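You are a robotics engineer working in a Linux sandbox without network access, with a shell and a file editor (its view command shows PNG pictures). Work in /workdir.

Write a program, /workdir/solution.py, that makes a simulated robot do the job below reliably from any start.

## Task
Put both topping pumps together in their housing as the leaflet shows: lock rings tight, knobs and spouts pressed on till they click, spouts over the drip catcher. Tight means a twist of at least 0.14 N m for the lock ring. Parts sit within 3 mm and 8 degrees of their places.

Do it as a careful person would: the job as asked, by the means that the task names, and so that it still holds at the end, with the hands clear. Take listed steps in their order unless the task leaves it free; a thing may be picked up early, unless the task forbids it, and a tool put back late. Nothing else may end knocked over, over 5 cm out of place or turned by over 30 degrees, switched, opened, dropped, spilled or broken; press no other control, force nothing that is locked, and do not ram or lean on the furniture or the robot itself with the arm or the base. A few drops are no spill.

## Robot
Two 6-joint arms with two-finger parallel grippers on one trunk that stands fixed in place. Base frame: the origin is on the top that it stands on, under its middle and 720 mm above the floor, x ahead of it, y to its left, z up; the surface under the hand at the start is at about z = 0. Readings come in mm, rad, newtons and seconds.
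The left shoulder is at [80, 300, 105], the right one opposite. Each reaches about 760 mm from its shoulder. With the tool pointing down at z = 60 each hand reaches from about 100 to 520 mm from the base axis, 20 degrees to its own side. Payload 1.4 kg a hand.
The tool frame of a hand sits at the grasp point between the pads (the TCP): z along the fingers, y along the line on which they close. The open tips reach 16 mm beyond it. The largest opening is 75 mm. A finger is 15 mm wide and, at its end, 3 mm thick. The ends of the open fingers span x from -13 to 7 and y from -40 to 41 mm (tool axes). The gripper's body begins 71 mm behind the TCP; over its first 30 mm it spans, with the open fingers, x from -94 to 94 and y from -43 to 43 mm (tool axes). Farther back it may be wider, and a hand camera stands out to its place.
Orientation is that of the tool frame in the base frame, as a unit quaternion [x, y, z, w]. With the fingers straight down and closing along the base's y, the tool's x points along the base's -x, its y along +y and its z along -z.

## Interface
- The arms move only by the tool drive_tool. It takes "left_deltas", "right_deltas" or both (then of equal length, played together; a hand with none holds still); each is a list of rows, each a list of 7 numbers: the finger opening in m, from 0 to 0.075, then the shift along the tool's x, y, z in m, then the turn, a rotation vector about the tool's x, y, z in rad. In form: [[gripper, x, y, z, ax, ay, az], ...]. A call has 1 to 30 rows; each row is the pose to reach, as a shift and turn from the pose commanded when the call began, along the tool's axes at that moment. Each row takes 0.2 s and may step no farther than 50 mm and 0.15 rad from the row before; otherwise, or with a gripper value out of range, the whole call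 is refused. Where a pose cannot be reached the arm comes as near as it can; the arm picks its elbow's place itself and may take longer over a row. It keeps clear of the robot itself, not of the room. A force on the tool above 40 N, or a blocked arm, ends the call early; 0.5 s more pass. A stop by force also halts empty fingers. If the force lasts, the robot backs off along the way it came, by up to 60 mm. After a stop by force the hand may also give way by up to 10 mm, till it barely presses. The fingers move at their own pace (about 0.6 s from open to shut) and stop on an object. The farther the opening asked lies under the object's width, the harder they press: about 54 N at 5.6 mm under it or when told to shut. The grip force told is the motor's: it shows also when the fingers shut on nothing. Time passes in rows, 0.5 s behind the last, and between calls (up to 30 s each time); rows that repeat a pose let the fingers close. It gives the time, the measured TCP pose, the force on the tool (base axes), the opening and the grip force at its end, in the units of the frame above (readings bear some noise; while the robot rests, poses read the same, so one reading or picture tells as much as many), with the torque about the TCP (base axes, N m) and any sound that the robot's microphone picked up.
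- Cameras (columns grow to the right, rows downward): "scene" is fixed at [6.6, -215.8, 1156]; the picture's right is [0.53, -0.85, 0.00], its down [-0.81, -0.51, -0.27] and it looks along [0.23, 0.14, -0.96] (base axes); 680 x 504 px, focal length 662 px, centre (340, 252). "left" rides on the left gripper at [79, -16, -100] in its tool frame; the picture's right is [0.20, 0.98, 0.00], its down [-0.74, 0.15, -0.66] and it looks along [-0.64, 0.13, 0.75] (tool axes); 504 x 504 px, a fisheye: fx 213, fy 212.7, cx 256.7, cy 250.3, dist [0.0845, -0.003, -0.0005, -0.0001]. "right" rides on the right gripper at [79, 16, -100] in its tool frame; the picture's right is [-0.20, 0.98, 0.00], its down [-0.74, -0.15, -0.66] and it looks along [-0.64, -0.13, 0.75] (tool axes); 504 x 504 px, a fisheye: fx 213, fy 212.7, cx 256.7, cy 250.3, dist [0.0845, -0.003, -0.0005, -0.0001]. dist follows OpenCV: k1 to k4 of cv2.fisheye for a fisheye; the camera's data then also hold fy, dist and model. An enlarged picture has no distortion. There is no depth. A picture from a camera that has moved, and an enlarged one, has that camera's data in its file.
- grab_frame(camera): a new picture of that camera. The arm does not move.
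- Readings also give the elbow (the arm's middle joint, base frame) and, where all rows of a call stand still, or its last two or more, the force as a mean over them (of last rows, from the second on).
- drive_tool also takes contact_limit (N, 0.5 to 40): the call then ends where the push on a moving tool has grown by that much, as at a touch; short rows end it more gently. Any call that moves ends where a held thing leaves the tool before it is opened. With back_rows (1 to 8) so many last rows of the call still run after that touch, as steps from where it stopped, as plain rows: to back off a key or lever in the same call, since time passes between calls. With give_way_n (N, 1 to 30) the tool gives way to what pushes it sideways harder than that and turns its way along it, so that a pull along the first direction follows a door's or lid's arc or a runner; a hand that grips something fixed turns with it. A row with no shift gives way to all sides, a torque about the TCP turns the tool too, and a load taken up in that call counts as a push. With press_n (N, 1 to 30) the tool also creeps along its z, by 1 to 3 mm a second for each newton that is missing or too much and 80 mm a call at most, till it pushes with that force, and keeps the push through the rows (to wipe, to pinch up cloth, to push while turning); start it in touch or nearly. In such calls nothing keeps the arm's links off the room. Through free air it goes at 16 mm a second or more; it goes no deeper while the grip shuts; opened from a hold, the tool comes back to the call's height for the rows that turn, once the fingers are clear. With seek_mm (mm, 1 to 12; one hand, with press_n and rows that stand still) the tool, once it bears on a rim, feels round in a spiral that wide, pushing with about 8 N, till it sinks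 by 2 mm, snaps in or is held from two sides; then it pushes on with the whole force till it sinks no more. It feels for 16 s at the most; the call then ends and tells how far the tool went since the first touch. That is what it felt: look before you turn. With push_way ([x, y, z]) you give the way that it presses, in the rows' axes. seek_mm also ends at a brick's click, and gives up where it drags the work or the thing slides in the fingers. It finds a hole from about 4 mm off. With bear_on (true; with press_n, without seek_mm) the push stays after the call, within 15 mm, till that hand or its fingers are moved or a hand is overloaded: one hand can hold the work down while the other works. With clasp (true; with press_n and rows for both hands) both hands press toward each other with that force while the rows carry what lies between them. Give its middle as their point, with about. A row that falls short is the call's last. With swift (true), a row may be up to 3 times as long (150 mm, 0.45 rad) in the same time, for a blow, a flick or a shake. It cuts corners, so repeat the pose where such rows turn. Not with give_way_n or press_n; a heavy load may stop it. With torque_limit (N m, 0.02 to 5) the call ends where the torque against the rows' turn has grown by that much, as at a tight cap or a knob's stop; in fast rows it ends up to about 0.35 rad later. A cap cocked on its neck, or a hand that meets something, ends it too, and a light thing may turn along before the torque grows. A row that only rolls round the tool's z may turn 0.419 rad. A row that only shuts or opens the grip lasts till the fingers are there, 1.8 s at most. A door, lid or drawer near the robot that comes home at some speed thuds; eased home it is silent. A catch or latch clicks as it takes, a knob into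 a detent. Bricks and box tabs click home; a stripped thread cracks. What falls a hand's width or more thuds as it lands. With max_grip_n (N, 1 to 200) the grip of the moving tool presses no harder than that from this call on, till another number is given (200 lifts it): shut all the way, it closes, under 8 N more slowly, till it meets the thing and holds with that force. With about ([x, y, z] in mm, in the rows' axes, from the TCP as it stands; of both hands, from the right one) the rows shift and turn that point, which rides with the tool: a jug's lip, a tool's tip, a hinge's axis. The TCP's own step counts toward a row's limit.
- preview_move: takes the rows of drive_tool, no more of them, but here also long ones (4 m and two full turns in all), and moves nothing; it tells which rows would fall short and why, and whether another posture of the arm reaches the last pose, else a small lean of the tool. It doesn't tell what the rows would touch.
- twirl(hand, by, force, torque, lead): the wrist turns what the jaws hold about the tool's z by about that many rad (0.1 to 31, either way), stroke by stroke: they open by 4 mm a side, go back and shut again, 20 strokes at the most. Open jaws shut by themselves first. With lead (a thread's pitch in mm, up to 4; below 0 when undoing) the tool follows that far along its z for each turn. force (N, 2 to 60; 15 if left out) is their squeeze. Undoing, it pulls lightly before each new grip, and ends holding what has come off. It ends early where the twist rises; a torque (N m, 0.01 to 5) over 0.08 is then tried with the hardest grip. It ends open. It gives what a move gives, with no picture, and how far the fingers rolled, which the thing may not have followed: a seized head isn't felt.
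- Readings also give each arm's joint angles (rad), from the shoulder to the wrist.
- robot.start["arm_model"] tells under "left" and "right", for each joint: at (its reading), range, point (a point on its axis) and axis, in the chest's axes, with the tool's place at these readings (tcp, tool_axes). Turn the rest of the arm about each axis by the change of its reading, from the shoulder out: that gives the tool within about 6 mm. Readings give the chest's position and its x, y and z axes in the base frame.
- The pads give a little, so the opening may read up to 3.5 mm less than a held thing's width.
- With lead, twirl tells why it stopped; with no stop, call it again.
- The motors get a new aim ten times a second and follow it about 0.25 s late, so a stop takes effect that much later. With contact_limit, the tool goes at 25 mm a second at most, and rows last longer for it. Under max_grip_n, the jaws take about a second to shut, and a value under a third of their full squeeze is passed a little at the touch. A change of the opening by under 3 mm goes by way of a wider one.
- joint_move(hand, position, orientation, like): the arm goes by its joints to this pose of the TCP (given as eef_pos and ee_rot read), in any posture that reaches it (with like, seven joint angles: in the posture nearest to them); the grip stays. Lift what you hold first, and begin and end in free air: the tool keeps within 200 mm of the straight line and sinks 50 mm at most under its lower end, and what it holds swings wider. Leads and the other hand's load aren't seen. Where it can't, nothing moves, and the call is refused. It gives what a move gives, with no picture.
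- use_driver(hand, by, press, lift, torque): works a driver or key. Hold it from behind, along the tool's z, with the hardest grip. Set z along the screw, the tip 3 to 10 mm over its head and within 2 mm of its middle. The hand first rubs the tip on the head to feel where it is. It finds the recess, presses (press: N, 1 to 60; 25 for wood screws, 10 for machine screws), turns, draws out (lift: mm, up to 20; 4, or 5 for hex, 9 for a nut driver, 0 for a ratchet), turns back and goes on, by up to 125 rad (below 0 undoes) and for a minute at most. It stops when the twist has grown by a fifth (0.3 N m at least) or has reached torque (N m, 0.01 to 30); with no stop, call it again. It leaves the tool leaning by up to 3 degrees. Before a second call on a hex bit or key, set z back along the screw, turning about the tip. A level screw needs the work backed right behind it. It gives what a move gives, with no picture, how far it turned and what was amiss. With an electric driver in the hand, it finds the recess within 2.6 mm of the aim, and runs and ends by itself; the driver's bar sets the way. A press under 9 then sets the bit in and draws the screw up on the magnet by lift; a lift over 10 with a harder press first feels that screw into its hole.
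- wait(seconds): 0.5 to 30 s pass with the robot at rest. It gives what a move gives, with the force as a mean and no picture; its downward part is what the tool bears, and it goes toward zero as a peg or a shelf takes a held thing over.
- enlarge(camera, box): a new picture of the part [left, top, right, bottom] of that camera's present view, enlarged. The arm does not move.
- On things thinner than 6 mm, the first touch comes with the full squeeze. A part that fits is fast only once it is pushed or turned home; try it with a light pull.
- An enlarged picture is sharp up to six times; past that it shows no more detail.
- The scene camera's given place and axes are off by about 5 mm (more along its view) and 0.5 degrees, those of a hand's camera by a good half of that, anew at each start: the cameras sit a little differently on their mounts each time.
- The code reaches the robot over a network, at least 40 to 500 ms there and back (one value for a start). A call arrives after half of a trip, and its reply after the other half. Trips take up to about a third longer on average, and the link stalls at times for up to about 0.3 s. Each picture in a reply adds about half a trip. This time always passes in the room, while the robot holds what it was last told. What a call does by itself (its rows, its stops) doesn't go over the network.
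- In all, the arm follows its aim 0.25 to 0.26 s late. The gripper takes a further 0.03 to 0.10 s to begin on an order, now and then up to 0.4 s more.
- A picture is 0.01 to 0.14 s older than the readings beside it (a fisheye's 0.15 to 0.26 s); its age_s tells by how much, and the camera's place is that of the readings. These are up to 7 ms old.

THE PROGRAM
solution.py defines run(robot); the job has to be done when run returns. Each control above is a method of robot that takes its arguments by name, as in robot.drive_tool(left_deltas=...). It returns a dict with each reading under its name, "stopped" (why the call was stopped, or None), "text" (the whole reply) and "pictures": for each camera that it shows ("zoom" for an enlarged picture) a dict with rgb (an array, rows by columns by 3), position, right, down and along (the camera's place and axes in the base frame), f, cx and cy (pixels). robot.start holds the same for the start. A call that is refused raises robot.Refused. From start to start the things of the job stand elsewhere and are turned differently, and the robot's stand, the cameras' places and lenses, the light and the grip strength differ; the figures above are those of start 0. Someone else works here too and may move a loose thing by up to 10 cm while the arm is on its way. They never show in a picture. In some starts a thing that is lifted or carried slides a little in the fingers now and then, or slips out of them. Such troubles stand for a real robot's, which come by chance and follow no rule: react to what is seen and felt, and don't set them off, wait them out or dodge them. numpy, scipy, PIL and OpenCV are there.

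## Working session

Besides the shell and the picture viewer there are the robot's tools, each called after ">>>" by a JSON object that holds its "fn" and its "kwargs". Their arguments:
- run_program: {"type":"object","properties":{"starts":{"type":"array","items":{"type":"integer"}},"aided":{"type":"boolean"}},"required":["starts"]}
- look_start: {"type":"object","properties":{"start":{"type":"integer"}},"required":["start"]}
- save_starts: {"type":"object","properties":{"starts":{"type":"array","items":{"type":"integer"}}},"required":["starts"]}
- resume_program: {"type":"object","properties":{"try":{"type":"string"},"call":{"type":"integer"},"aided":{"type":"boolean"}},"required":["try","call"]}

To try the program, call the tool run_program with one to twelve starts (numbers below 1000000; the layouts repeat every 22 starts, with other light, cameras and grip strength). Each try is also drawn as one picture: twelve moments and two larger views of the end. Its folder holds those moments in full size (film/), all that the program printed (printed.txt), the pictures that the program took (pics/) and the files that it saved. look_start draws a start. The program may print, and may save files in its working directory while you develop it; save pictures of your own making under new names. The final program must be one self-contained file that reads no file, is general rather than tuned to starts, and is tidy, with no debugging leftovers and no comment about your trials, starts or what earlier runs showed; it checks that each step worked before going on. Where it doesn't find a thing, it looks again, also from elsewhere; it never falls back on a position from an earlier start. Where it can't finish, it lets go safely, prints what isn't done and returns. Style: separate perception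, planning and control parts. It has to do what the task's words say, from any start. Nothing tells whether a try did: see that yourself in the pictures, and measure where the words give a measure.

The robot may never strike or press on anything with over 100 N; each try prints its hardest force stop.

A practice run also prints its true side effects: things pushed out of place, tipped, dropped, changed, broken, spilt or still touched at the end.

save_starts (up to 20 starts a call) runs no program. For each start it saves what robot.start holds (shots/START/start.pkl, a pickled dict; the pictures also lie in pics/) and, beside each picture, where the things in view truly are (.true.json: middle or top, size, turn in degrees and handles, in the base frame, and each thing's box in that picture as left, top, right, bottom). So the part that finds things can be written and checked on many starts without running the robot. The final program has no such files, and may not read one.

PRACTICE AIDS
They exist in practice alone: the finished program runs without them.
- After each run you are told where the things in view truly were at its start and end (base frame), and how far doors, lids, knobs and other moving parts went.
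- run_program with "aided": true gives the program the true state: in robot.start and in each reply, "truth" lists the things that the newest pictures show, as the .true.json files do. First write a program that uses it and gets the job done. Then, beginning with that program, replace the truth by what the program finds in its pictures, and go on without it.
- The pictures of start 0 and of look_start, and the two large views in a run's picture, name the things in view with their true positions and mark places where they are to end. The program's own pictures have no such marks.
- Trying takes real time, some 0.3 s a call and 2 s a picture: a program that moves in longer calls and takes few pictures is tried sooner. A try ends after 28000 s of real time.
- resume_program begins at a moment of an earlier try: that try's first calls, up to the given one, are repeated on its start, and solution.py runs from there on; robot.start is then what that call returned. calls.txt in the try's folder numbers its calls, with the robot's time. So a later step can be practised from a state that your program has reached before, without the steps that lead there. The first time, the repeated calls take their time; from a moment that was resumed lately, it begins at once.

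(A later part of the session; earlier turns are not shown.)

```bash
cd /workdir; sed -n 1,360p src/4_task.py
```

```text
# ======================================================================================================
# TASK
# ======================================================================================================

ASIDE = [-1.5, 0.0, 1.0, 1.45, 0.0, 0.0]
SURVEY = [[-0.07, -0.01, 1.77, 1.16, -0.61, 1.78], [-1.15, -0.2, 1.86, 1.09, -0.43, 1.75],
          [-1.64, -0.44, 2.12, 1.41, -0.74, 1.26], [-1.6, -0.41, 1.96, 1.47, -0.25, 1.79],
          [0.75, -0.43, 1.84, 1.46, 0.02, 1.52], [0.36, 0.4, 1.13, 1.32, 0.33, -1.24],
          [0.82, -0.19, 1.81, 1.36, 0.46, -1.55], [-0.2, 0.09, 1.71, 1.18, 0.52, -1.74],
          [-1.03, -0.46, 1.92, 1.47, 0.22, -1.47]]
ASIDES = (0j, 0j, 1.8 + 0j, -0.9 + 1.6j, -0.9 - 1.6j, -3 + 0j, 1.5 + 2.6j, 1.5 - 2.6j)
CAUGHT = 4.5      # a part that stays this far over its aim has caught on something
HEADROOM = 20.0   # a small part arrives this much higher, as it may have sunk in the fingers on the way


class Handler:
    """Looking, taking and letting go."""

    def __init__(self, robot):
        self.rig = Rig(robot)
        self.world = World({hand: self.rig.mount(hand) for hand in HANDS})
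        self.random = np.random.default_rng(1)

    @property
    def held(self):
        return next((thing for thing in self.world.things if thing.hand), None)

    def load(self, hand):
        return self.held if self.held and self.held.hand == hand else None

    def weight(self, hand):
        return HANDLING[self.held.kind].weight if self.load(hand) else 0.0

    def tool(self, hand):
        return self.world.cameras[hand].links(self.rig.joints(hand))[-1]

    def space(self, hand):
        return Space(self.world, hand, [self.rig.joints(OTHER[hand])])

    def joints_for(self, hand, tools):
        joints = self.world.cameras[hand].solve(tools)
        if (joint_room(hand, joints) < -0.02).any():
            raise Setback("the place is out of reach")
        return joints

    # ---- Moving

    def travel(self, hand, goal):
        """Goes to a posture round all that is in the way. Tells whether there was a way."""
        start, load = self.rig.joints(hand), self.load(hand)
        if abs(goal - start).max() < 0.02:
            return True
        space, opening = self.space(hand), load.width if load else self.rig.opening[hand]
        path = space.path(start, goal, opening, load, self.random)
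        if path is None:
            return False
        path = divided(path, 12)
        speeds = np.interp(space.clearance(path[1:], opening, load), [4, 15, space.FAR], [60, 100, 200 if load else 240])
        try:
            self.rig.move({hand: path[1:]}, speeds, self.weight(hand))
        except Setback:
            if not self.rig.slipped:
                self.turn_back(hand, path)
            raise
        return True

    def turn_back(self, hand, path):
        """Goes a little way back along a path on which something stopped the hand, and looks what is there."""
        spot, behind = self.tool(hand)[:3, 3], path[:max(1, self.progress(hand, path))][::-1]
        near = norm(tool_pose(hand, behind)[:, :3, 3] - spot, axis=1) < 50
        if load := self.load(hand):
            load.failed_grasps += (inv(load.in_hand),)
        self.rig.move({hand: behind[:1 + np.cumprod(near).sum()]}, 60, self.weight(hand))
        self.look(hand, spot)

    def progress(self, hand, joints):
        """Which of these postures the hand has."""
        return norm(joints - self.rig.joints(hand), axis=1).argmin()

    def travel_to(self, hand, tool):
        """Travels to a tool pose, sending the other arm aside if it is in the way."""
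        goal, other = self.joints_for(hand, tool), OTHER[hand]
        apart = least_gap(self.space(hand).balls(goal, FULL_OPENING, self.load(hand)),
                          self.space(other).balls(self.rig.joints(other), FULL_OPENING))
        if (apart > 20 or self.load(other)) and self.travel(hand, goal):
            return
        if not (self.travel(other, mirrored(other, ASIDE)) and self.travel(hand, goal)):
            if load := self.load(hand):
                load.failed_grasps += (inv(load.in_hand),)
            raise Setback("there is no clear way")

    def reach(self, hand, *tools, speed=80, free=True):
        """Goes through tool poses in straight lines."""
        line = [self.tool(hand)]
        for tool in tools:
            line += list(nudged(line[-1], np.outer(np.arange(1, 9) / 8, step_between(line[-1], tool))))
        self.rig.move({hand: self.joints_for(hand, np.array(line[1:]))}, speed, self.weight(hand), free)

    def back_off(self, hand, lifting=True):
        """Leaves along the fingers, or lifts a held part, as far as the arm can."""
        tool, ways = self.tool(hand), np.linspace(0, STAND_OFF, 9)
        tools = shift(z=ways) @ tool if lifting and self.load(hand) else tool @ shift(z=-ways)
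        joints = self.world.cameras[hand].solve(tools)
        joints = joints[:1 + np.cumprod(joint_room(hand, joints[1:]) > 0).sum()]
        gaps = self.space(hand).clearance(joints, self.rig.width(hand), self.load(hand))
        gaps = gaps[np.cumprod(gaps > min(0, gaps[0]) - 2) > 0]
        if farthest := np.argmax(gaps.clip(None, 12) + 0.1 * np.arange(len(gaps))):
            self.reach(hand, tools[farthest])

    # ---- Looking

    def view(self, camera, box=None):
        picture = self.rig.picture(camera, box)
        if camera == "scene":
            return self.world.add_view(camera, picture)
        opening = None if self.rig.opening[camera] < 15 else self.rig.width(camera)
        return self.world.add_view(camera, picture, self.rig.joints(camera), opening)

    def close_up(self, camera, point):
        """A list with an enlarged view of a point, if the camera has it in sight."""
        if camera == "scene":
            pose = camera_pose(self.rig.robot.start["pictures"][camera])
        else:
            pose = self.tool(camera) @ self.world.cameras[camera].mount
        box = self.rig.box_around(camera, carry(inv(pose), point[None])[0], 270)
        return [self.view(camera, box)] if box else []

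    def look(self, hand, point=None, closely=False):
        """Takes the hand's view and, of a point, enlarged views with the other cameras, and updates the world."""
        self.world.remember(keep=5)
        cameras = [] if point is None else ["scene", OTHER[hand], hand][:2 + closely]
        views = [view for camera in cameras for view in self.close_up(camera, point)] + [self.view(hand)]
        self.world.adjust()
        if part := self.held:
            tool = self.tool(part.hand)
            guesses = [(tool @ grip, gripped(tool, grip)) for grip in slips(tool, part.in_hand)]
            part.evidence = self.world.follow(part, views, guesses).sum()
            part.in_hand = inv(tool) @ part.pose
        if self.world.revise(views):
            self.world.adjust()
        return views

    def scan(self):
        """The scene camera's view of the table, in enlarged tiles."""
        picture = self.rig.robot.start["pictures"]["scene"]
        table = np.mgrid[-40:621:60, -800:641:60, 0:101:100].reshape(3, -1).T
        pixels = pixels_of(picture, carry(inv(camera_pose(picture)), table))
        size = np.array(picture["rgb"].shape[1::-1])
        corners = [size * (x, y) for x in (0, 0.32, 0.64) for y in (0, 0.32, 0.64)]
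        return [self.view("scene", np.r_[corner, corner + 0.36 * size].astype(int).tolist()) for corner in corners
                if (abs(pixels - corner - 0.18 * size) < 0.16 * size).all(1).any()]

    def survey(self):
        """Finds the things and calibrates the arms, from postures above everything on the table."""
        world, rig = self.world, self.rig
        rig.move({hand: [np.r_[rig.joints(hand)[0], 0.1, 1.1, 1.45, 0, rig.joints(hand)[5]], mirrored(hand, ASIDE)]
                  for hand in HANDS}, 200)
        world.discover(self.scan())
        world.adjust()
        for posture in SURVEY:
            rig.move({hand: [mirrored(hand, posture)] for hand in HANDS}, 220)
            for hand in HANDS:
                self.view(hand)
            world.adjust()
            world.discover(world.views, [kind for kind, shape in SHAPES.items() if shape.flat])
        for _ in range(2):
            for view in world.views:
                world.register(view)
            world.adjust(4)
            for thing in list(world.things):
                world.forget(thing)
            world.discover(world.views)
            world.adjust(4)

    def inspect(self, point):
        """Looks at a point with a free hand, from a new side."""
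        postures, free = {hand: self.rig.joints(hand) for hand in HANDS}, [hand for hand in HANDS if not self.load(hand)]
        for hand, goal in plan_looks(self.world, postures, free, point, self.random):
            if self.travel(hand, goal):
                return self.look(hand, point, closely=True)
        return []

    def search(self, kind, hints):
        """Looks for a missing thing: where there are hints first, then all over the table. Tells whether it was found."""
        grid = np.mgrid[80:541:230, -690:571:210, 10:11].reshape(3, -1).T
        points, known = [*hints, *hints, None, *self.random.permutation(grid), None], len(self.world.all(kind))
        while points and len(self.world.all(kind)) == known:
            point = points.pop(0)
            if self.scan() if point is None else self.inspect(point):
                self.world.discover([view for view in self.world.views if view.number >= self.world.last_loss])
                fresh = [spot for spot in self.world.hints(kind) if all(norm(spot - hint) > 70 for hint in hints)]
                hints, points = hints + fresh[:1], fresh[:1] * 2 + points
        return len(self.world.all(kind)) > known

    def post_watcher(self, hand, tools, point, anew=False):
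        """Sets the other hand where it sees a point and leaves room for this one's tool poses."""
        other = OTHER[hand]
        postures = [self.rig.joints(hand), *self.joints_for(hand, np.array(tools))]
        choices = plan_watch(self.world, other, self.rig.joints(other), postures, point, self.random, anew)
        any(self.travel(other, goal) for goal in [*choices, mirrored(other, ASIDE)])

    # ---- Taking and letting go

    def approach(self, move):
        """Brings the open fingers round a part, by sight."""
        part, hand, planned = move.part, move.hand, move.take
        part.failed_takes += (planned,)   # until it has worked
        self.rig.opening[hand] = Space(self.world, hand).roomiest_opening(planned, move.grasp["width"])
        self.travel_to(hand, planned @ shift(z=-STAND_OFF))
        unseen = all(support_for(part, self.look(hand, point, closely=True)) < 0.4 for point in (None, part.middle))
        if unseen and not (part.fitted or part.hand):
            if all(support_for(part, self.inspect(part.middle)) < 0.4 for _ in range(2)):
                self.world.forget(part)
                self.search(part.kind, [part.middle])
            raise Setback(f"the {part.kind} wasn't seen where it had been")
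        for nearness in (2, 4, 5):
            if not close_to(move.take, planned, 7, 0.15):
                part.failed_takes = part.failed_takes[:-1]
                raise Setback(f"the {part.kind} doesn't lie as planned")
            self.reach(hand, move.take @ shift(z=0.8 * (inv(move.take) @ self.tool(hand))[Z, 3]), move.take)
            if not close_to(self.tool(hand), move.take, 6, 0.1):
                break
            self.look(hand)
            if close_to(self.tool(hand), move.take, nearness, 0.025 * nearness):
                return
        self.back_off(hand)
        self.disturbed(part, hand)
        raise Setback(f"the fingers didn't get round the {part.kind}")

    def disturbed(self, part, hand):
        """Looks anew for a part that the fingers may have pushed."""
        self.world.remember()
        self.world.loosen(part, spread=part.belief and ADRIFT)
        self.look(hand, part.middle)

    def take(self, move):
        part, hand, width = move.part, move.hand, move.grasp["width"]
        self.approach(move)
        self.world.remember()
        opening = self.rig.opening[hand]
        if not max(0.4, width - 5) < self.rig.grip(hand, HANDLING[part.kind].squeeze) < width + 5.5:
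            self.rig.open(hand, opening)
            self.back_off(hand)
            self.disturbed(part, hand)
            raise Setback(f"the fingers missed the {part.kind}")
        if giver := part.hand:
            self.rig.open(giver, opening_for(self.rig.width(giver) + 8))
        self.world.loosen(part)
        part.failed_takes = ()
        amiss = to_step(inv(self.tool(hand)) @ move.take) * [1, 0, 1, 0, 1, 0]   # the pads set the rest right
        part.hand, part.in_hand, part.width = hand, to_pose(amiss) @ inv(move.grasp["pose"]), self.rig.width(hand)
        if giver:
            self.reach(giver, self.tool(giver) @ shift(z=-STAND_OFF))
        elif part.lift:
            x, y, z = way_out(part)
            self.reach(hand, *shift(x, y, [0, z]) @ self.tool(hand))
            part.lift = LIFT

    def let_go(self, part):
        hand = part.hand
        self.world.remember()
        self.rig.relax(hand)
        part.pose, part.hand = self.tool(hand) @ part.in_hand, None
        self.rig.open(hand, Space(self.world, hand).roomiest_opening(self.tool(hand), part.width + 1))
        self.world.loosen(part)

    def look_at_load(self, move):
        """Looks at the held part over its place; at a slender one from other sides too, till it is seen.

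        If the opening has changed since the grip, it has moved and must be seen clearly."""
        part, hand, evidence = move.part, move.hand, 0.0
        moved = abs(self.rig.width(hand) - part.width) > 0.3
        for attempt in range(3):
            if attempt:
                self.post_watcher(hand, [move.give, self.tool(hand)], move.place.mouth, anew=True)
            self.look(hand, move.place.mouth, closely=part.shape.radius < 60)
            evidence += part.evidence
            if evidence > (1.2 if moved else 0.3) or not (HANDLING[part.kind].slender and move.place.base):
                return
        if moved:
            part.failed_grasps += 2 * (inv(part.in_hand),)
            self.back_off(hand)
            raise Setback(f"the {part.kind} isn't seen in the fingers")

    def align(self, move, height):
        """Brings the held part, by sight, right over its place."""
        part, hand = move.part, move.hand
        for _ in range(4):
            self.look_at_load(move)
            if not close_to(inv(part.in_hand), move.grasp["pose"], 6, 0.15):
                raise Setback(f"the {part.kind} slid in the fingers")
            wanted = shift(z=height) @ move.give
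            if close_to(part.pose, wanted @ part.in_hand, 3.5, 0.05):
                return
            if not close_to(self.tool(hand), wanted, 25 + HEADROOM / 2, 0.3):
                raise Setback("the place has moved")
            self.reach(hand, wanted)

    def height(self, move):
        """How far the held part is over its place."""
        return self.tool(move.hand)[Z, 3] - move.give[Z, 3]

    def lower(self, move, height, depth, aside=0j, feel=False):
        """Lowers the held part between two heights over its place. Gives how far it fell short."""
        hand, gate = move.hand, max(depth, height - 20)
        self.align(move, height)
        self.reach(hand, *shift(aside.real, aside.imag, [height, gate]) @ move.give, speed=25, free=False)
        if feel and self.height(move) > gate + CAUGHT:
            self.rig.seek(hand, -self.tool(hand)[Z, :3])
            aside = complex(*(self.tool(hand) - move.give)[:2, 3])
        if gate > depth and self.height(move) < gate + CAUGHT:
            self.reach(hand, shift(aside.real, aside.imag, depth) @ move.give, speed=50, free=False)
        return self.height(move) - depth

    def withdraw(self, move, height):
        self.reach(move.hand, shift(z=height - self.height(move)) @ self.tool(move.hand))

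    def insert(self, move, height, depth, feel_from=len(ASIDES)):
        """Lowers the held part into or onto something. Where it catches, it is tried a little aside and watched
        from elsewhere, and from a given attempt on it feels round for the hole."""
        for attempt, aside in enumerate(ASIDES):
            if self.lower(move, height, depth, aside, feel=attempt >= feel_from) < CAUGHT or self.rig.heard("snap"):
                return
            self.withdraw(move, height)
            if attempt % 3 == 2:
                self.post_watcher(move.hand, [move.give, self.tool(move.hand)], move.place.mouth, anew=True)
        move.part.failed_grasps += (inv(move.part.in_hand),)
        raise Setback("it didn't go in")

    def set_down(self, move):
        self.travel_to(move.hand, shift(z=move.place.rise) @ move.give)
        if move.place.base:
            self.insert(move, move.place.rise, -1.5, feel_from=0)
        elif self.lower(move, move.place.rise, -1.5) > 16:
            self.back_off(move.hand)
            move.part.stopovers = ()
            raise Setback("something is in the way")
        self.let_go(move.part)
        self.back_off(move.hand)
        self.look(move.hand, move.part.middle)

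    def hand_over(self, move):
        self.travel_to(move.hand, move.give)
        self.look(move.hand, move.place.pose[:3, 3])
        self.take(replace(move, hand=OTHER[move.hand], grasp=move.place.next_grasp, start_turn=np.eye(4)))


@dataclass
class Step:
    """One step of the leaflet."""
    kind: str
    base: str            # the kind of thing that the part goes into or onto
    seat: tuple          # its place there; x is mirrored for the left pump
    stops: tuple         # heights above that place at which it is lined up
    drop: float = 0.0    # the height at which it is let go
    sides: tuple = (-1, 1)
    clicks: bool = False
    feel_from: int = len(ASIDES)   # the first attempt that feels round; a long part would swivel in the fingers
```

```bash
cd /workdir; sed -n 360,720p src/4_task.py
```

```text
    feel_from: int = len(ASIDES)   # the first attempt that feels round; a long part would swivel in the fingers
    play: float = 5.0    # how far aside of its place it may be seen


STEPS = [
    Step("jar", "housing", (51.7, 33, 12), (80,)),
    BODIES := Step("body", "jar", (0, 16, 14), (98, 18), feel_from=1),
    Step("ball", "body", (0, 0, 2), (126,), drop=120),
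    Step("spring", "body", (0, 0, 8), (116,), drop=84, feel_from=5),
    Step("plunger", "body", (0, 0, 78), (46,), feel_from=4, play=14),
    Step("ring", "body", (0, 0, 108), (63, 14), play=10),
    Step("brown knob", "plunger", (0, 0, 74), (18,), sides=(-1,), clicks=True, feel_from=2),
    Step("red knob", "plunger", (0, 0, 74), (18,), sides=(1,), clicks=True, feel_from=2),
    SPOUTS := Step("spout", "body", (0, -54.3, 91.4), (19,), clicks=True, feel_from=0),
    Step("catcher", "housing", (0, -67.8, 9), (18,), sides=(0,)),
]
# The parts that go into the housing with a corner leading: that corner, and its way in legs.
# Each point: how far it is beyond its place along x, y and z, and how steeply the part dips toward it along x and y.
LEAD_INS = {
    "jar": ((0, 55), [[(-6, -6, 77, 0, 0.13), (-6, -6, 63, 0, 0.13)], [(-6, 5, 62, 0, 0.13), (-6, 5, 59, 0, 0)],
                      [(-3, 2, 45, 0, 0), (4, 0, 36, 0, 0), (4, 0, 13, 0, 0)], [(0, 0, -1.5, 0, 0)]]),
    "catcher": ((90, 26), [[(-6, -5.5, 16, 0.04, 0.14), (-6, -5.5, 1, 0.04, 0.14)],
                           [(8, 7, 1, 0.04, 0.14), (7, 6, 0, 0.04, 0), (6, 4, -1, 0, -0.02), (0, 0, -1.5, 0, 0)]]),
}
THREAD = 4 * PI   # a ring turns this far till it is tight
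TWIST = 0.2       # N m: it is tight when it withstands this twice in a row, each time with a fresh grip


class Assembly(Handler):
    """The leaflet's steps."""
    PATIENCE = 14   # setbacks for each part; for all together five times as many

    def __init__(self, robot):
        super().__init__(robot)
        self.fitted = {}   # (kind, side) -> the part
        self.setbacks = 0
        self.done = set()  # (kind, side) of those that are also tight, clicked home and turned right

    def open_sides(self, step):
        return [side for side in step.sides if (step.kind, side) not in self.fitted]

    def place(self, step, side):
        base = self.fitted.get((step.base, side)) or self.world.all(step.base)[0]
        x, y, z = step.seat
        return Place(shift(side * x, y, z + step.drop), step.stops[0] - step.drop, base)

    def assemble(self):
        self.survey()
        for kind, hints in [(kind, self.world.hints(kind)) for kind in self.world.missing()]:
            if kind in self.world.missing():
                self.search(kind, hints)
        for count, step in enumerate(STEPS + [SPOUTS], 1):   # the catcher passes the spouts, so they are checked again
            while any(map(self.open_sides, STEPS[:count])):
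                self.persist(step.kind, self.make_move)
            for side in step.sides:
                if finish := {"ring": self.tighten, "spout": self.point_spout}.get(step.kind):
                    self.persist(step.kind, finish, step, side)
                self.done.add((step.kind, side))

    def persist(self, kind, action, *subject):
        """Repeats an action, with ever less berth, until it tells that it is through."""
        spent, upset = 0, False
        while spent < (self.PATIENCE if self.setbacks < 5 * self.PATIENCE or kind == "hands" else 0):
            try:
                if upset:
                    self.recover()
                if action(*subject, daring=min(spent // 2, 3)):
                    return
                spent, upset = spent + 0.5, False
            except Setback as setback:
                print(f"{kind}: {setback}")
                spent, upset, self.setbacks = spent + 1, True, self.setbacks + 1
        raise Setback(f"too many setbacks with the {kind}")

    def make_move(self, daring):
        """Brings a part of the first open step to its place, or nearer to it. Tells whether it is there."""
        step = next(filter(self.open_sides, STEPS))
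        if self.held and self.held.kind != step.kind:
            self.put_aside(daring)
        for kind in (step.base, step.kind):
            if not [thing for thing in self.world.all(kind) if kind == step.base or not thing.fitted]:
                if not self.search(kind, self.world.hints(kind)):
                    raise Setback(f"the {kind} wasn't found")
        parts = [self.held] if self.held else [part for part in self.world.all(step.kind) if not part.fitted]
        places = {self.place(step, side): side for side in self.open_sides(step)}
        move = plan_move(self.world, parts, list(places), self.random)
        if not move:
            self.inspect(parts[self.random.integers(len(parts))].middle)
            raise Setback("no grasp was found")
        taking = [] if self.held else [move.take @ shift(z=-STAND_OFF), move.take]
        self.post_watcher(move.hand, [*taking, move.give, shift(z=move.place.rise) @ move.give], move.place.mouth)
        if not self.held:
            self.take(move)
        if move.place in places:
            self.put_in(step, move, places[move.place])
        elif move.place.next_grasp is None:
            self.set_down(move)
        else:
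            self.hand_over(move)
        return move.place in places

    def put_in(self, step, move, side):
        part, hand = move.part, move.hand
        arrivals = shift(z=move.place.rise + np.array([0, HEADROOM * (part.shape.radius < 60)])) @ move.give
        costs = Space(self.world, hand).rate([arrivals], np.full(2, part.width))
        self.travel_to(hand, arrivals[np.argmin(costs - [0, 0.8])])
        try:
            {"jar": self.slip_in, "catcher": self.slip_in, "ring": self.thread_on}.get(step.kind, self.push_in)(step, move)
        except Setback:
            self.check_seat(BODIES, side, self.look(hand, move.place.mouth))
            raise
        self.let_go(part)
        part.fitted, part.lift = True, 0.0 if step.clicks or step.kind == "ring" else move.place.rise
        self.fitted[step.kind, side] = part
        self.world.forget(part)
        self.reckon_fitted()
        self.back_off(hand)
        views = self.look(hand, move.place.mouth)
        for checked in {step.kind: step, BODIES.kind: BODIES}.values():
            self.check_seat(checked, side, views)

    def reckon_fitted(self):
        """All that is in the housing may have shifted a little; what has just gone in is expected at its seat."""
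        self.world.loosen(self.world.all("housing")[0])
        for step in STEPS:
            for side in set(step.sides) - set(self.open_sides(step)):
                part, seat = self.fitted[step.kind, side], self.seat(step, side)
                if part not in self.world.things:
                    part.pose = seat
                    self.world.admit(part)
                elif step.kind in ("jar", "body"):
                    part.pose = rigid((levelling(part.pose[:3, Z]) @ part.pose)[:3, :3], [*part.pose[:2, 3], seat[Z, 3]])
                self.world.loosen(part, spread=SEATED)

    def push_in(self, step, move):
        stops = [stop - step.drop for stop in step.stops]
        for height, depth in zip(stops, stops[1:] + [0 if step.drop or step.clicks else -1.5]):
            self.insert(move, height, depth, step.feel_from)
        if step.clicks:
            self.press_home(move)

    def slip_in(self, step, move):
        """Lowers a part with one corner leading, and lets the housing's walls guide it."""
        hand, place, space = move.hand, move.place, Space(self.world, move.hand)
        corner, legs = LEAD_INS[step.kind]
        choices = [((x, y), share) for x in (-1, 1) for y in (-1, 1) for share in (1, 0.6, 0.35)
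                   if x * place.offset[X, 3] >= 0]

        def tools(leg, signs, share):
            x, y, z, dip_x, dip_y = (np.array(leg) * [*signs, 1, *signs]).T
            pivot = place.pose @ shift(*np.multiply(corner, signs))
            return pivot @ shift(x, y, z) @ turn(X, -share * dip_y) @ turn(Y, share * dip_x) @ inv(pivot) @ move.give

        def ease(choice):
            """Where there is room, a steep dip is best; where there is none, whatever comes nearest."""
            joints = space.model.solve(tools(np.minimum(legs[0] + legs[1], [3, 3, 100, 1, 1]), *choice))
            if not (room := joint_room(hand, joints).min()) > 0:
                return -1
            room = min(room, (space.clearances(joints, move.part.width) + np.c_[[8, 3]]).min() / 150)
            return room + choice[1] * (room > 0)

        for choice in sorted(choices, key=ease, reverse=True)[:2] * 2:
            self.align(move, place.rise)
            if ease(choice) < -0.02:
                continue
            for leg in legs:
                way = tools(leg, *choice)
                self.reach(hand, *way, speed=30, free=False)
                if self.tool(hand)[Z, 3] > way[-1, Z, 3] + CAUGHT + (place.rise - leg[-1][Z]) / 40:
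                    break
            else:
                return
            self.withdraw(move, place.rise)
        move.part.failed_grasps += (inv(move.part.in_hand),)
        raise Setback("it didn't go in")

    def thread_on(self, step, move):
        """Brings a ring over the rod and onto the neck. Once there it takes the thread and must not rise again."""
        plunger = min(self.world.all("plunger"), key=lambda thing: norm(thing.middle - move.place.mouth))
        self.insert(replace(move, place=Place(shift(z=66), base=plunger)), 26, -19, feel_from=2)
        self.lower(move, step.stops[1], -1.5, feel=True)

    def press_home(self, move):
        """Presses the held part down, ever harder while it is seen to be in line, till it clicks."""
        part, hand = move.part, move.hand
        for force in (5, 9, 14, 20, None):
            if self.rig.heard("snap", "click"):
                return
            if force != 5:
                self.look(hand, move.place.mouth)
            in_line = shift(z=self.height(move)) @ move.give
            if not close_to(self.tool(hand) @ part.in_hand, in_line @ part.in_hand, 6, 0.2):
                break
            if not force:
                self.let_go(part)   # it stays where it is, for a new grip
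                self.world.loosen(part, spread=ADRIFT)
                part.lift = move.place.rise
            elif self.rig.push(hand, self.joints_for(hand, in_line), force) and not self.rig.heard("snap", "click"):
                break
        part.failed_grasps += (inv(part.in_hand),)
        self.rig.relax(hand)
        self.back_off(hand)
        raise Setback("it didn't click")

    def seat(self, step, side):
        return shift(z=-step.drop) @ self.place(step, side).pose

    def check_seat(self, step, side, views):
        """Looks whether a part sits where it should. If it is twice seen elsewhere, it counts as loose again."""
        if not (part := self.fitted.get((step.kind, side))):
            return
        for needed in (1.0, 2.0):
            pose = self.world.astray(part, self.seat(step, side), step.play, views, needed)
            if pose is None:
                return
            if needed < 2:
                views = views + self.inspect(pose[:3, 3])
        nearby = norm((pose - self.seat(step, side))[:3, 3]) < 12 + 0.9 * part.shape.radius and lean(pose) < 0.5
        if part.lift or not nearby:
            del self.fitted[step.kind, side]
            part.fitted, part.lift = False, part.lift if nearby else LIFT
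            self.world.loosen(part, pose, nearby and ADRIFT)
            for (kind, its_side), rider in self.fitted.items():
                if step is BODIES and its_side == side and kind != "jar":
                    self.world.forget(rider)
            raise Setback(f"the {part.kind} doesn't sit in its place")

    def point_spout(self, step, side, daring):
        """Looks where a spout points, and swivels it if that isn't straight over the tray."""
        spout, place = self.fitted["spout", side], replace(self.place(step, side), rise=0.0)
        self.world.remember()
        self.world.loosen(spout, spread=SWIVELLING)
        views = []
        while len(views) < 12 and (new_views := self.inspect(spout.middle)):
            views += new_views
            guesses = [(spout.pose @ turn(Z, yaw), near_to(place.pose, SWIVELLING)) for yaw in (0, 0.5, -0.5, 1, -1)]
            if self.world.follow(spout, views, guesses)[-2:].sum() > 1.2 - 0.25 * daring:   # the marks at the nozzle
                break
        else:
            raise Setback("the spout wasn't seen well")
        if abs(step_between(spout.pose, place.pose)[3 + Z]) < 0.075 + 0.015 * daring:
            return True
        if not (move := plan_touch_up(self.world, spout, place, daring)):
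            raise Setback("no grasp was found")
        self.post_watcher(move.hand, [move.take, move.give], spout.middle)
        self.take(move)
        try:
            self.reach(move.hand, move.give, speed=25, free=False)
        finally:
            self.let_go(spout)
            self.world.loosen(spout, spread=SWIVELLING)
        self.back_off(move.hand)
        return False

    def tighten(self, _, side, daring):
        """Screws a ring on, stroke by stroke, till a fresh grip can't turn it any more."""
        ring = self.fitted["ring", side]
        if not (stroke := plan_stroke(self.world, ring, daring)):
            raise Setback("there is no room to turn it")
        hand, arc, entry = stroke
        self.post_watcher(hand, ring.pose @ arc[::4], ring.middle)
        self.rig.opening[hand] = opening_for(RING_WIDTH)
        self.travel_to(hand, ring.pose @ arc[entry] @ shift(z=-STAND_OFF))
        self.look(hand)
        halfway = shift(z=105 + (self.fitted["body", side].pose - ring.pose)[Z, 3]) @ ring.pose
        self.reach(hand, halfway @ arc[entry])
        joints, proofs, resisted = self.joints_for(hand, halfway @ arc), 0, ring.screwed > 0
        self.world.remember()
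        self.world.loosen(ring, halfway, SCREWED)
        for _ in range(24):
            spinning = ring.screwed > 1.4 * THREAD   # then it lies on the neck without having taken the thread
            turned, resisted = self.stroke(hand, joints, TWIST, short=resisted, feel=spinning)
            ring.screwed = ring.screwed * (resisted or not spinning) + turned
            proofs = proofs + 1 if resisted and turned < 0.7 else 0
            if proofs == 2:
                if ring.screwed > 0.7 * THREAD:
                    break
                ring.screwed, proofs = max(0, ring.screwed - self.stroke(hand, joints[::-1], 1.0)[0]), 0   # cocked
        self.swing(hand, joints, entry)
        self.back_off(hand)
        if proofs < 2:
            raise Setback("it didn't get tight")
        return True

    def swing(self, hand, joints, goal):
        """Takes the open hand along an arc of postures to one of them."""
        now = self.progress(hand, joints)
        self.rig.move({hand: joints[np.linspace(now, goal, abs(now - goal) + 1).round().astype(int)]}, 240)

    def stroke(self, hand, joints, twist, short=False, feel=False):
        """Turns a ring along an arc of postures. Gives how far the hand went, and whether the ring withstood the twist.

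        A short stroke ends before fingers that slip on a tight ring could roll off it."""
        self.swing(hand, joints, 0)
        way, width = joints[:6] if short else joints, self.rig.grip(hand, 200)
        stopped = strained = False
        if abs(width - RING_WIDTH) < 6:
            if feel:
                self.rig.seek(hand, -self.tool(hand)[Z, :3])
            at_rest = self.rig.torque(hand)[Z]
            stopped = self.rig.follow({hand: way + joint_give(hand, way, -3 * UP)}, 180, rest=1, torque_limit=twist)
            strained = self.rig.torque(hand)[Z] - at_rest > 1.4 * twist or self.rig.width(hand) < width - 0.9
        empty = abs(self.rig.width(hand) - RING_WIDTH) > 6
        self.rig.relax(hand)
        self.rig.open(hand, opening_for(RING_WIDTH))
        if empty or stopped and "torque" not in stopped:
            raise Setback("the fingers missed it" if empty else stopped)
        return self.progress(hand, joints) * ARC_STEP, bool(stopped or strained)

    def recover(self):
        """Gets the hands clear after a setback."""
        for hand in HANDS:
            for lifting in (True, False):
                self.check_load()
                if Space(self.world, hand).clearance(self.rig.joints(hand)[None], self.rig.width(hand))[0] < 8:
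                    with suppress(Setback):
                        self.back_off(hand, lifting)
        self.check_load()

    def check_load(self):
        """Looks for the held part if it has slipped out of the fingers."""
        part = self.held
        if part and (self.rig.slipped or self.rig.width(part.hand) < 0.4 * part.width):
            hand, part.hand, self.rig.slipped = part.hand, None, False
            self.world.forget(part)
            self.rig.open(hand, opening_for(part.width))
            self.back_off(hand)
            self.search(part.kind, [self.tool(hand)[:3, 3] * [1, 1, 0.1]])

    def put_aside(self, daring):
        if not (move := plan_set_down(self.world, self.held, self.random, 2 * daring, as_held=daring > 1)):
            raise Setback("there is no room to set it down")
        self.set_down(move)

    def clear_hands(self, daring):
        """Sets down what is held and takes both hands away."""
        if self.held:
            self.put_aside(daring)
        return all([self.travel(hand, mirrored(hand, ASIDE)) for hand in HANDS * 2][2:])


def run(robot):
    job = Assembly(robot)
    for stage in (job.assemble, lambda: job.persist("hands", job.clear_hands)):
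        try:
            job.recover()
            stage()
        except Setback as setback:
            print(f"Stopped: {setback}.")
    undone = [("left ", "", "right ")[side + 1] + step.kind for step in STEPS for side in step.sides
              if (step.kind, side) not in job.done]
    print("Not done: " + ", ".join(undone) if undone else "Both pumps are put together.")
```

```bash
cd /workdir; cat src/3_control.py
```

```text
# ======================================================================================================
# CONTROL
# ======================================================================================================

class Setback(Exception):
    """A step didn't go as planned; it can be planned anew."""


class Rig:
    """The calls to the robot, in joint angles as they are read."""

    def __init__(self, robot):
        self.robot, self.reading = robot, robot.start
        self.aim = {hand: self.joints(hand) for hand in HANDS}   # what the motors were last told
        self.lag = {hand: np.zeros(6) for hand in HANDS}         # how far a loaded arm stays behind that
        self.opening = dict.fromkeys(HANDS, FULL_OPENING)
        self.sounds, self.slipped = [], False                    # since the last grip

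    def joints(self, hand):
        return mirrored(hand, np.delete(self.reading[f"{hand}_joint angles"], 2) - [0, 0, 0, 0, PI / 2, 0])

    def width(self, hand):
        return self.reading[f"{hand}_width"]

    def torque(self, hand):
        return self.reading[f"{hand}_ft_torque"]

    def heard(self, *sounds):
        return any(sound in heard for heard in self.sounds for sound in sounds)

    def mount(self, hand):
        return inv(tool_pose(hand, self.joints(hand))) @ camera_pose(self.robot.start["pictures"][hand])

    def picture(self, camera, box=None):
        reply = self.robot.enlarge(camera=camera, box=box) if box else self.robot.grab_frame(camera=camera)
        return reply["pictures"]["zoom" if box else camera]

    def box_around(self, camera, point, size):
        """The part of a camera's view that shows so many mm around a point in its axes, or None."""
        picture = self.robot.start["pictures"][camera]
        if not in_picture(picture, point, 8):
            return None
        for half in range(126, 41, -2):
            centre = pixels_of(picture, point).clip(half, np.array(picture["rgb"].shape[1::-1]) - half)
            rays = rays_of(picture, centre + half * np.array([(-1, -1), (-1, 1), (1, -1), (1, 1)]))
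            if np.ptp(rays[:, :2] / rays[:, 2:], axis=0).max() * point[Z] < size:
                break
        return np.r_[centre - half, centre + half].astype(int).tolist()

    def drive(self, rows, **options):
        """Takes the hands through rows of joint angles. Gives why they were stopped, or None."""
        for at in range(0, len(next(iter(rows.values()))), 30):
            for hand, joints in rows.items():
                steps = to_step(inv(tool_pose(hand, self.aim[hand])) @ tool_pose(hand, joints[at:at + 30]))
                openings = np.full(len(steps), self.opening[hand])
                options[f"{hand}_deltas"] = np.c_[openings / 1000, steps[:, :3] / 1000, steps[:, 3:]].tolist()
            try:
                self.reading = self.robot.drive_tool(**options)
            except self.robot.Refused as refusal:
                raise Setback(f"a move was refused: {refusal}") from refusal
            stopped = self.reading["stopped"]
            self.sounds.append(str(self.reading.get("heard")))
            self.slipped |= "left the tool" in str(stopped)
            for hand, joints in rows.items():
                goal, short = joints[at:at + 30][-1], f"{hand} hand out of reach" in self.reading["text"]
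                if short and not close_to(*tool_pose(hand, np.array([goal, self.joints(hand)])), 7, 0.06):
                    stopped = stopped or "the arm fell short"
                self.aim[hand] = self.joints(hand) if stopped else goal
            if stopped:
                return stopped
        return None

    def follow(self, paths, speed, rest=0, **options):
        """Drives along paths of joint angles at so many mm a second on each leg, then rests for some rows."""
        timed = {}
        for hand, path in paths.items():
            fine = divided(np.vstack([self.aim[hand], path]), 10)
            tools = tool_pose(hand, fine)
            steps = to_step(inv(tools[:-1]) @ tools[1:])
            lengths = np.maximum(norm(steps[:, :3], axis=1), 340 * norm(steps[:, 3:], axis=1))
            timed[hand] = fine, np.r_[0, np.cumsum(lengths.reshape(-1, 10) / np.reshape(speed, (-1, 1)) + 1e-9)]
        count = int(max(times[-1] for _, times in timed.values()) / 0.2) + 2
        share = np.r_[np.arange(0.5, count - 1), count - 1, [count - 1] * rest] / (count - 1)
        return self.drive({hand: np.array([np.interp(share * times[-1], times, angles) for angles in fine.T]).T
                           for hand, (fine, times) in timed.items()}, **options)

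    def move(self, paths, speed, weight=0.0, free=True):
        """Moves along paths, making up for a load's weight. Unless free, the hand may end in touch."""
        lift = {hand: joint_give(hand, np.array(path), weight * UP) for hand, path in paths.items()}
        stopped = self.follow({hand: path + lift[hand] + self.lag[hand] for hand, path in paths.items()}, speed, rest=1)
        if stopped:
            raise Setback(stopped)
        for hand in paths if free else ():
            behind = self.aim[hand] - lift[hand][-1] - self.joints(hand)
            if weight:
                self.lag[hand] += 0.7 * (behind.clip(-0.06, 0.06) - self.lag[hand])
            else:
                self.aim[hand] = self.aim[hand] - 0.7 * behind

    def push(self, hand, joints, force, speed=40, **options):
        """Aims so that the hand, standing at these joint angles, presses straight down with this force."""
        return self.follow({hand: joints + joint_give(hand, joints, -force * UP)}, speed, rest=2, **options)

    def seek(self, hand, down):
        """Feels round for a hole under the held part; down is given in the tool's axes."""
        if not self.drive({hand: self.aim[hand][None]}, press_n=5, seek_mm=5, push_way=down.tolist()):
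            self.aim[hand] = self.joints(hand)
            self.push(hand, self.aim[hand], 6, speed=6, contact_limit=0.5)   # only a stop tells where the aim is
        self.lag[hand] = np.zeros(6)

    def grip(self, hand, squeeze):
        self.opening[hand], self.slipped, self.sounds = 0.0, False, []
        self.drive({hand: self.aim[hand][None]}, max_grip_n=squeeze)
        return self.width(hand)

    def relax(self, hand):
        """Stops pressing, so that the hand won't spring when it lets go."""
        self.lag[hand] = np.zeros(6)
        self.follow({hand: self.joints(hand)}, 80)

    def open(self, hand, opening):
        """Opens the fingers, but only as far as they go without pressing on anything."""
        self.opening[hand], self.lag[hand] = float(opening), np.zeros(6)
        self.drive({hand: self.aim[hand][None]})
        if self.width(hand) < opening - 5:
            self.opening[hand] = max(self.width(hand) - 3.5, 0.0)
            self.drive({hand: self.aim[hand][None]})
```

```bash
cd /workdir; sed -n 1,315p src/0_models.py | cut -c1-200
```

```text
"""Puts two topping pumps together in their housing.

The file has five parts:
  MODELS      rigid motions, the arms' kinematics and the shapes of the things
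  PERCEPTION  a small network finds marks (corners, tips, mouths) in each picture; one adjustment over
              all pictures places the things and calibrates the cameras and the arms
  PLANNING    grasps, set-downs for a new grip, and paths that keep clear of everything
  CONTROL     the calls to the robot
  TASK        the leaflet's steps, each one checked before the next
The network's weights stand at the end. Lengths are in mm and angles in rad.
"""
import base64
import heapq
import lzma
from contextlib import suppress
from dataclasses import dataclass, field, replace
from functools import cache

import cv2
import numpy as np
from scipy.linalg import block_diag
from scipy.spatial.transform import Rotation

# ======================================================================================================
# MODELS
# ======================================================================================================

inv, norm, PI = np.linalg.inv, np.linalg.norm, np.pi
X, Y, Z = 0, 1, 2
UP = np.array([0.0, 0.0, 1.0])


def unit(v):
    return v / (norm(v, axis=-1, keepdims=True) + 1e-12)


def rigid(rotation=np.eye(3), position=(0, 0, 0)):
    """A 4 x 4 pose, or a stack of them."""
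    rotation, position = np.asarray(rotation), np.asarray(position)
    pose = np.zeros(np.broadcast_shapes(rotation.shape[:-2], position.shape[:-1]) + (4, 4))
    pose[..., :3, :3], pose[..., :3, 3], pose[..., 3, 3] = rotation, position, 1
    return pose


def shift(x=0.0, y=0.0, z=0.0):
    return rigid(position=np.stack(np.broadcast_arrays(x, y, z), -1))


def turn(axis, angle):
    pose = rigid(position=np.zeros(np.shape(angle) + (3,)))
    i, j = (axis + 1) % 3, (axis + 2) % 3
    pose[..., i, i] = pose[..., j, j] = np.cos(angle)
    pose[..., j, i], pose[..., i, j] = np.sin(angle), -np.sin(angle)
    return pose


def to_pose(step):
    """The pose for a shift and a rotation vector, six numbers in all."""
    return rigid(Rotation.from_rotvec(step[..., 3:]).as_matrix(), step[..., :3])


def to_step(pose):
    return np.concatenate([pose[..., :3, 3], Rotation.from_matrix(pose[..., :3, :3]).as_rotvec()], -1)


def nudged(pose, step):
    """The pose after a step in base axes, turning about its own origin."""
    return rigid(to_pose(step)[..., :3, :3] @ pose[..., :3, :3], pose[..., :3, 3] + step[..., :3])


def step_between(start, end):
    """The step for which nudged(start, step) is end."""
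    return to_step(rigid(end[..., :3, :3] @ start[:3, :3].T, end[..., :3, 3] - start[:3, 3]))


def close_to(pose, other, distance, angle):
    step = step_between(pose, other)
    return norm(step[:3]) < distance and norm(step[3:]) < angle


def carry(pose, points):
    """Points (n x 3) taken through a pose, or through each of a stack."""
    return points @ np.swapaxes(pose[..., :3, :3], -1, -2) + pose[..., None, :3, 3]


def divided(path, parts):
    """A path with each leg cut into so many parts."""
    return np.vstack([np.linspace(a, b, parts, endpoint=False) for a, b in zip(path, path[1:])] + [path[-1]])


def levelling(direction):
    """The shortest turn that brings a direction upright."""
    heading = np.arctan2(direction[Y], direction[X])
    return turn(Z, heading) @ turn(Y, -np.arctan2(norm(direction[:2]), direction[Z])) @ turn(Z, -heading)


def lean(pose):
    """The angle between a pose's z and the vertical."""
    return np.arccos(np.clip(pose[..., Z, Z], -1, 1))


# ---- The arms

HANDS = ("left", "right")
OTHER = {"left": "right", "right": "left"}
MIRROR = {"left": -1, "right": 1}
SHOULDER = {"left": np.array([60, 300, 105.1]), "right": np.array([60, -300, 105.1])}
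LINKS = [(Y, (20, 0, 0)), (Y, (0, 0, 264)), (Y, (-60, 0, 245)), (X, (0, 0, 74)), (Z, (0, 0, 0))]
WRIST_TO_TCP = np.array([44, 0, 166.35])
JOINT_RANGE = {"left": np.array([[-3.02, -1.536, 0.035, -1.536, -1.536, -2.059],
                                 [2.58, 2.059, 3.054, 1.536, 1.536, 2.059]]),
               "right": np.array([[-2.58, -1.536, 0.035, -1.536, -1.536, -2.059],
                                  [3.02, 2.059, 3.054, 1.536, 1.536, 2.059]])}
JOINT_AXES = [Z] + [axis for axis, _ in LINKS]
JOINT_STIFFNESS = np.array([80, 80, 80, 10, 10, 10]) * 1e3   # N mm per rad
FULL_OPENING = 75.0


def mirrored(hand, joints):
    """Joint angles of the right arm, or their mirror image for the left one."""
    side = MIRROR[hand]
    return np.asarray(joints, float) * [side, 1, 1, 1, side, side]


def link_poses(hand, joints, flaws=np.eye(4)):
    """The poses of the six links and of the tool; flaws tell how each sits amiss on the one before."""
    seats = rigid(position=[SHOULDER[hand], *(offset for _, offset in LINKS), WRIST_TO_TCP]) @ flaws
    poses = [np.eye(4)]
    for i, axis in enumerate(JOINT_AXES):
        poses.append(poses[-1] @ seats[..., i, :, :] @ turn(axis, joints[..., i]))
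    return poses[1:] + [poses[-1] @ seats[..., 6, :, :]]


def tool_pose(hand, joints):
    return link_poses(hand, joints)[-1]


def joint_give(hand, joints, force):
    """How far the soft joints give under a force at the TCP."""
    *links, tool = link_poses(hand, joints)
    return np.stack([np.cross(link[..., :3, axis], (tool - link)[..., :3, 3]) @ force
                     for link, axis in zip(links, JOINT_AXES)], -1) / JOINT_STIFFNESS


def solve_joints(hand, tool):
    """Joint angles for tool poses, with the elbow up; NaN beyond reach."""
    wrist = tool[..., :3, 3] - tool[..., :3, :3] @ WRIST_TO_TCP - SHOULDER[hand]
    swing = np.arctan2(wrist[..., Y], wrist[..., X])
    local = turn(Z, -swing) @ tool
    pitch = np.arctan2(local[..., X, Z], local[..., Z, Z]) % (2 * PI)
    out = np.hypot(wrist[..., X], wrist[..., Y]) - 20 - 74 * np.sin(pitch)
    up = wrist[..., Z] - 74 * np.cos(pitch)
    upper, fore = 264, np.hypot(245, 60)
    with np.errstate(invalid="ignore"):
        bend = np.arccos((out ** 2 + up ** 2 - upper ** 2 - fore ** 2) / (2 * upper * fore))
    shoulder = np.arctan2(out, up) - np.arctan2(fore * np.sin(bend), upper + fore * np.cos(bend))
    elbow = bend + np.arctan2(60, 245)
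    return np.stack([swing, shoulder, elbow, pitch - shoulder - elbow, np.arcsin(np.clip(-local[..., Y, Z], -1, 1)),
                     np.arctan2(local[..., Y, X], local[..., Y, Y])], -1)


def joint_room(hand, joints):
    """How far the tightest joint is from the end of its range; below zero where it is out of reach."""
    low, high = JOINT_RANGE[hand]
    return np.nan_to_num(np.minimum(joints - low, high - joints).min(-1), nan=-1)


# ---- The things. Each has its origin at its foot and z up; the front (tray, socket, nozzle) is at -y.

def block(x0, x1, y0, y1, z0, z1, rounding=0.0):
    """A solid: its middle, its half sizes and the radius of its upright edges."""
    return [(x0 + x1) / 2, (y0 + y1) / 2, (z0 + z1) / 2, abs(x1 - x0) / 2, (y1 - y0) / 2, (z1 - z0) / 2, rounding]


def post(radius, z0, z1, x=0.0, y=0.0):
    return block(x - radius, x + radius, y - radius, y + radius, z0, z1, radius)


def tub(x, y, height, wall):
    """The floor and the walls of an open box."""
    return ([block(-x, x, -y, y, 0, wall, 3.5), block(2 - x, x - 2, y - wall, y, 0, height),
             block(2 - x, x - 2, -y, wall - y, 0, height)]
            + [block(side * x, side * (x - wall), 2 - y, y - 2, 0, height) for side in (-1, 1)])


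def shrunk(solids, margin):
    return solids - margin * (np.arange(7) > 2)


def solid_distance(points, solids):
    """The distance from each point to the nearest of these solids; below zero inside."""
    solids = solids.astype("f4")[..., None]
    x, y, z = (abs(points[:, i].astype("f4") - solids[:, i]) - solids[:, 3 + i] for i in (X, Y, Z))

    def corner(a, b):
        return np.sqrt(np.maximum(a, 0) ** 2 + np.maximum(b, 0) ** 2) + np.minimum(np.maximum(a, b), 0)

    return corner(corner(x + solids[:, 6], y + solids[:, 6]) - solids[:, 6], z).min(0)


def corners(name, x, ys, z):
    return [(name, (side * x, y, z)) for side in (-1, 1) for y in ys]


MARKS = ["ball", "spring end", "rod tip", "piston", "ring top", "ring foot", "brown cap", "knob foot", "red cap",
         "stub", "collar", "first bend", "second bend", "nozzle", "neck", "socket", "barrel foot", "lid front",
         "lid back", "jar rim", "jar foot", "catcher corner", "outer corner", "inner corner", "tray corner",
         "brown label", "red label", "board corner", "cup", "ball seat", "spring peg", "plunger seat", "spout seat",
         "spout rest", "step 1", "step 4", "step 7", "step 10", "plan view", "fingertip"]
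# How poorly the size of each mark tells its distance; a corner looks much the same from near and far.
RANGE_DOUBT = np.array([0.65 if {"corner", "lid", "jar"} & set(name.split()) else 0.35 for name in MARKS])


class Shape:
    """A kind of thing: the marks seen on it, its solids, and the directions that are up when it rests.

    symmetry tells how many turns about z look alike (0: all). A flat thing never leaves the table's plane."""

    def __init__(self, count, marks, solids, rests=((0, 0, 1),), symmetry=1, flat=False):
        self.count, self.symmetry, self.flat = count, symmetry, flat
        self.mark_ids = np.array([MARKS.index(name) for name, _ in marks])
        self.marks = np.array([point for _, point in marks], float)
        self.solids = np.array(solids, float)
        self.rests = unit(np.array(rests, float))
        around = turn(Z, (np.arange(16) + 0.01) * PI / 8)[:, :2, X]
        self.hull = np.vstack([s[:3] + np.c_[np.sign(around) * (s[3:5] - s[6]) + around * s[6], np.full(16, z)]
                               for s in self.solids for z in (-s[5], s[5])])
        self.middle = (self.hull.min(0) + self.hull.max(0)) / 2
        self.radius = norm(self.hull - self.middle, axis=1).max()

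    def nearest_rest(self, pose):
        """The resting direction that is most nearly up at this pose, in base axes."""
        rests = self.rests
        if self.symmetry == 0:
            rests = carry(turn(Z, np.arctan2(pose[Z, Y], pose[Z, X])), rests)
        rests = rests @ pose[:3, :3].T
        return rests[rests[:, Z].argmax()]


def board_shape(side):
    holders = [("cup", -48, 91, 22, 30), ("ball seat", -88, -112, 9, 12), ("spring peg", -34, -112, 8, 24),
               ("plunger seat", 26, -112, 18, 13), ("spout seat", 88, -48, 10, 20), ("spout rest", 88, -110, 13, 43)]
    return Shape(1, corners("board corner", 109, (-139, 139), 7.5) + [(n, (side * x, y, z)) for n, x, y, _, z in holders],
                 [block(-110, 110, -140, 140, 0, 8)] + [post(r, 8, z + 1, side * x, y) for _, x, y, r, z in holders],
                 flat=True)


def knob_shape(cap):
    return Shape(1, [(cap, (0, 0, 26)), ("knob foot", (0, 0, 0))], [post(9, 0, 12), post(18, 12, 25)],
                 rests=[(0, 0, 1), (1, 0, 0), (0, 0, -1)], symmetry=0)


SHAPES = {
    "housing": Shape(1, corners("outer corner", 100, (-33.7, 99), 82) + corners("inner corner", 82.2, (-24, 88.9), 82)
                     + corners("tray corner", 100, (-99,), 10.7)
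                     + [("brown label", (-51.9, -34, 57.1)), ("red label", (51.9, -34, 57.1))],
                     [block(-100, 100, -33.7, 99, 0, 82), block(-100, 100, -99, 0, 0, 9), block(-100, 100, -99, -95, 0, 15),
                      block(-100, -92, -99, 0, 0, 15), block(92, 100, -99, 0, 0, 15)], flat=True),
    "left board": board_shape(-1),
    "right board": board_shape(1),
    "leaflet": Shape(1, [("step 1", (-200.6, 46.4, 252.9)), ("step 4", (200.6, 46.4, 252.9)), ("step 7", (2, 0.2, 169.7)),
                         ("step 10", (-98.9, -46.6, 85.5)), ("plan view", (103, -45.2, 87.9))],
                     [block(-212, 212, -97 + z * 0.556, 100, 0, z + 12) for z in range(0, 284, 12)], flat=True),
    "jar": Shape(2, corners("jar rim", 27.3, (-53.3, 53.3), 100) + corners("jar foot", 27.5, (-53.7, 53.7), 0.5),
                 tub(29, 55, 100, 2.2), rests=[(0, 0, 1), (1, 0, 0), (-1, 0, 0)], symmetry=2),
    "body": Shape(2, [("neck", (0, 0, 114)), ("socket", (0, -54.3, 102)), ("barrel foot", (0, 0, 0))]
                  + corners("lid front", 31, (-73.1,), 90.5) + corners("lid back", 31, (41,), 90.5),
                  [post(16.7, 0, 114), block(-31, 31, -73.1, 41, 88, 90.5), block(-26, 26, -68, 36, 81, 88),
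                   post(9.4, 90, 102, y=-54.3), block(-4.5, 4.5, -59, 0, 37, 81)],
                  rests=[(0, 0, 1), (1, 0, 0.17), (-1, 0, 0.17), (0, -1, 0.28)]),
    "ball": Shape(2, [("ball", (0, 0, 8))], [post(5, 0, 16), post(8, 3, 13)], symmetry=0),
    "spring": Shape(2, [("spring end", (0, 0, 1)), ("spring end", (0, 0, 69))], [post(11.8, 0, 70)],
                    rests=[(0, 0, 1), (1, 0, 0)], symmetry=0),
    "plunger": Shape(2, [("rod tip", (0, 0, 84)), ("piston", (0, 0, 11.8))], [post(12.5, 0, 12), post(5, 12, 84)],
                     rests=[(0, 0, 1), (1, 0, -0.105)], symmetry=0),
    "ring": Shape(2, [("ring top", (0, 0, 17.6)), ("ring foot", (0, 0, 0))], [post(23.5, 0, 17.6)],
                  rests=[(0, 0, 1), (1, 0, 0), (0, 0, -1)], symmetry=0),
    "brown knob": knob_shape("brown cap"),
    "red knob": knob_shape("red cap"),
    "spout": Shape(2, [("stub", (0, 0, 0)), ("collar", (0, 0, 17.6)), ("first bend", (0, 0, 48.3)),
                       ("second bend", (0, -62.1, 48.3)), ("nozzle", (0, -62.1, 29.2))],
                   [post(4.5, 0, 11), post(8.5, 10.6, 24.6), post(6, 24, 48), block(-6, 6, -63, 1, 42.3, 54.3),
                    post(6, 29.2, 48, y=-62.1)], rests=[(1, 0.01, -0.1), (-1, 0.01, -0.1)]),
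    "catcher": Shape(1, corners("catcher corner", 88.3, (-24.3, 24.3), 19),
                     tub(90, 26, 19, 2.5) + [block(x - 1.5, x + 1.5, -25, 25, 0, 18) for x in range(-72, 73, 18)], symmetry=2),
}
LIFT = 45.0   # a part is lifted straight off the table by this much


@dataclass(eq=False)
class Thing:
    kind: str
    pose: np.ndarray
    since: int = 0               # the first picture that shows it where it is now
    belief: tuple = None         # (pose, spread): what is known of its place without pictures
    fitted: bool = False         # it has been put into the housing
    hand: str = None             # the hand that holds it
    in_hand: np.ndarray = None   # its pose in that hand's tool frame
    width: float = 0.0           # between the fingers that hold it
    evidence: float = 0.0        # how many of its marks the last look showed in that hand
    lift: float = LIFT           # how far it must rise to come free
    screwed: float = 0.0         # how far a ring has been turned on
    failed_takes: tuple = ()     # the tool poses at which the fingers didn't get hold of it
    failed_grasps: tuple = ()    # those, in its own frame, with which it didn't go into its place
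    stopovers: tuple = ()        # the places where it is planned to get a new grip

    @property
    def shape(self):
        return SHAPES[self.kind]

    @property
    def middle(self):
        return self.pose[:3, :3] @ self.shape.middle + self.pose[:3, 3]
```

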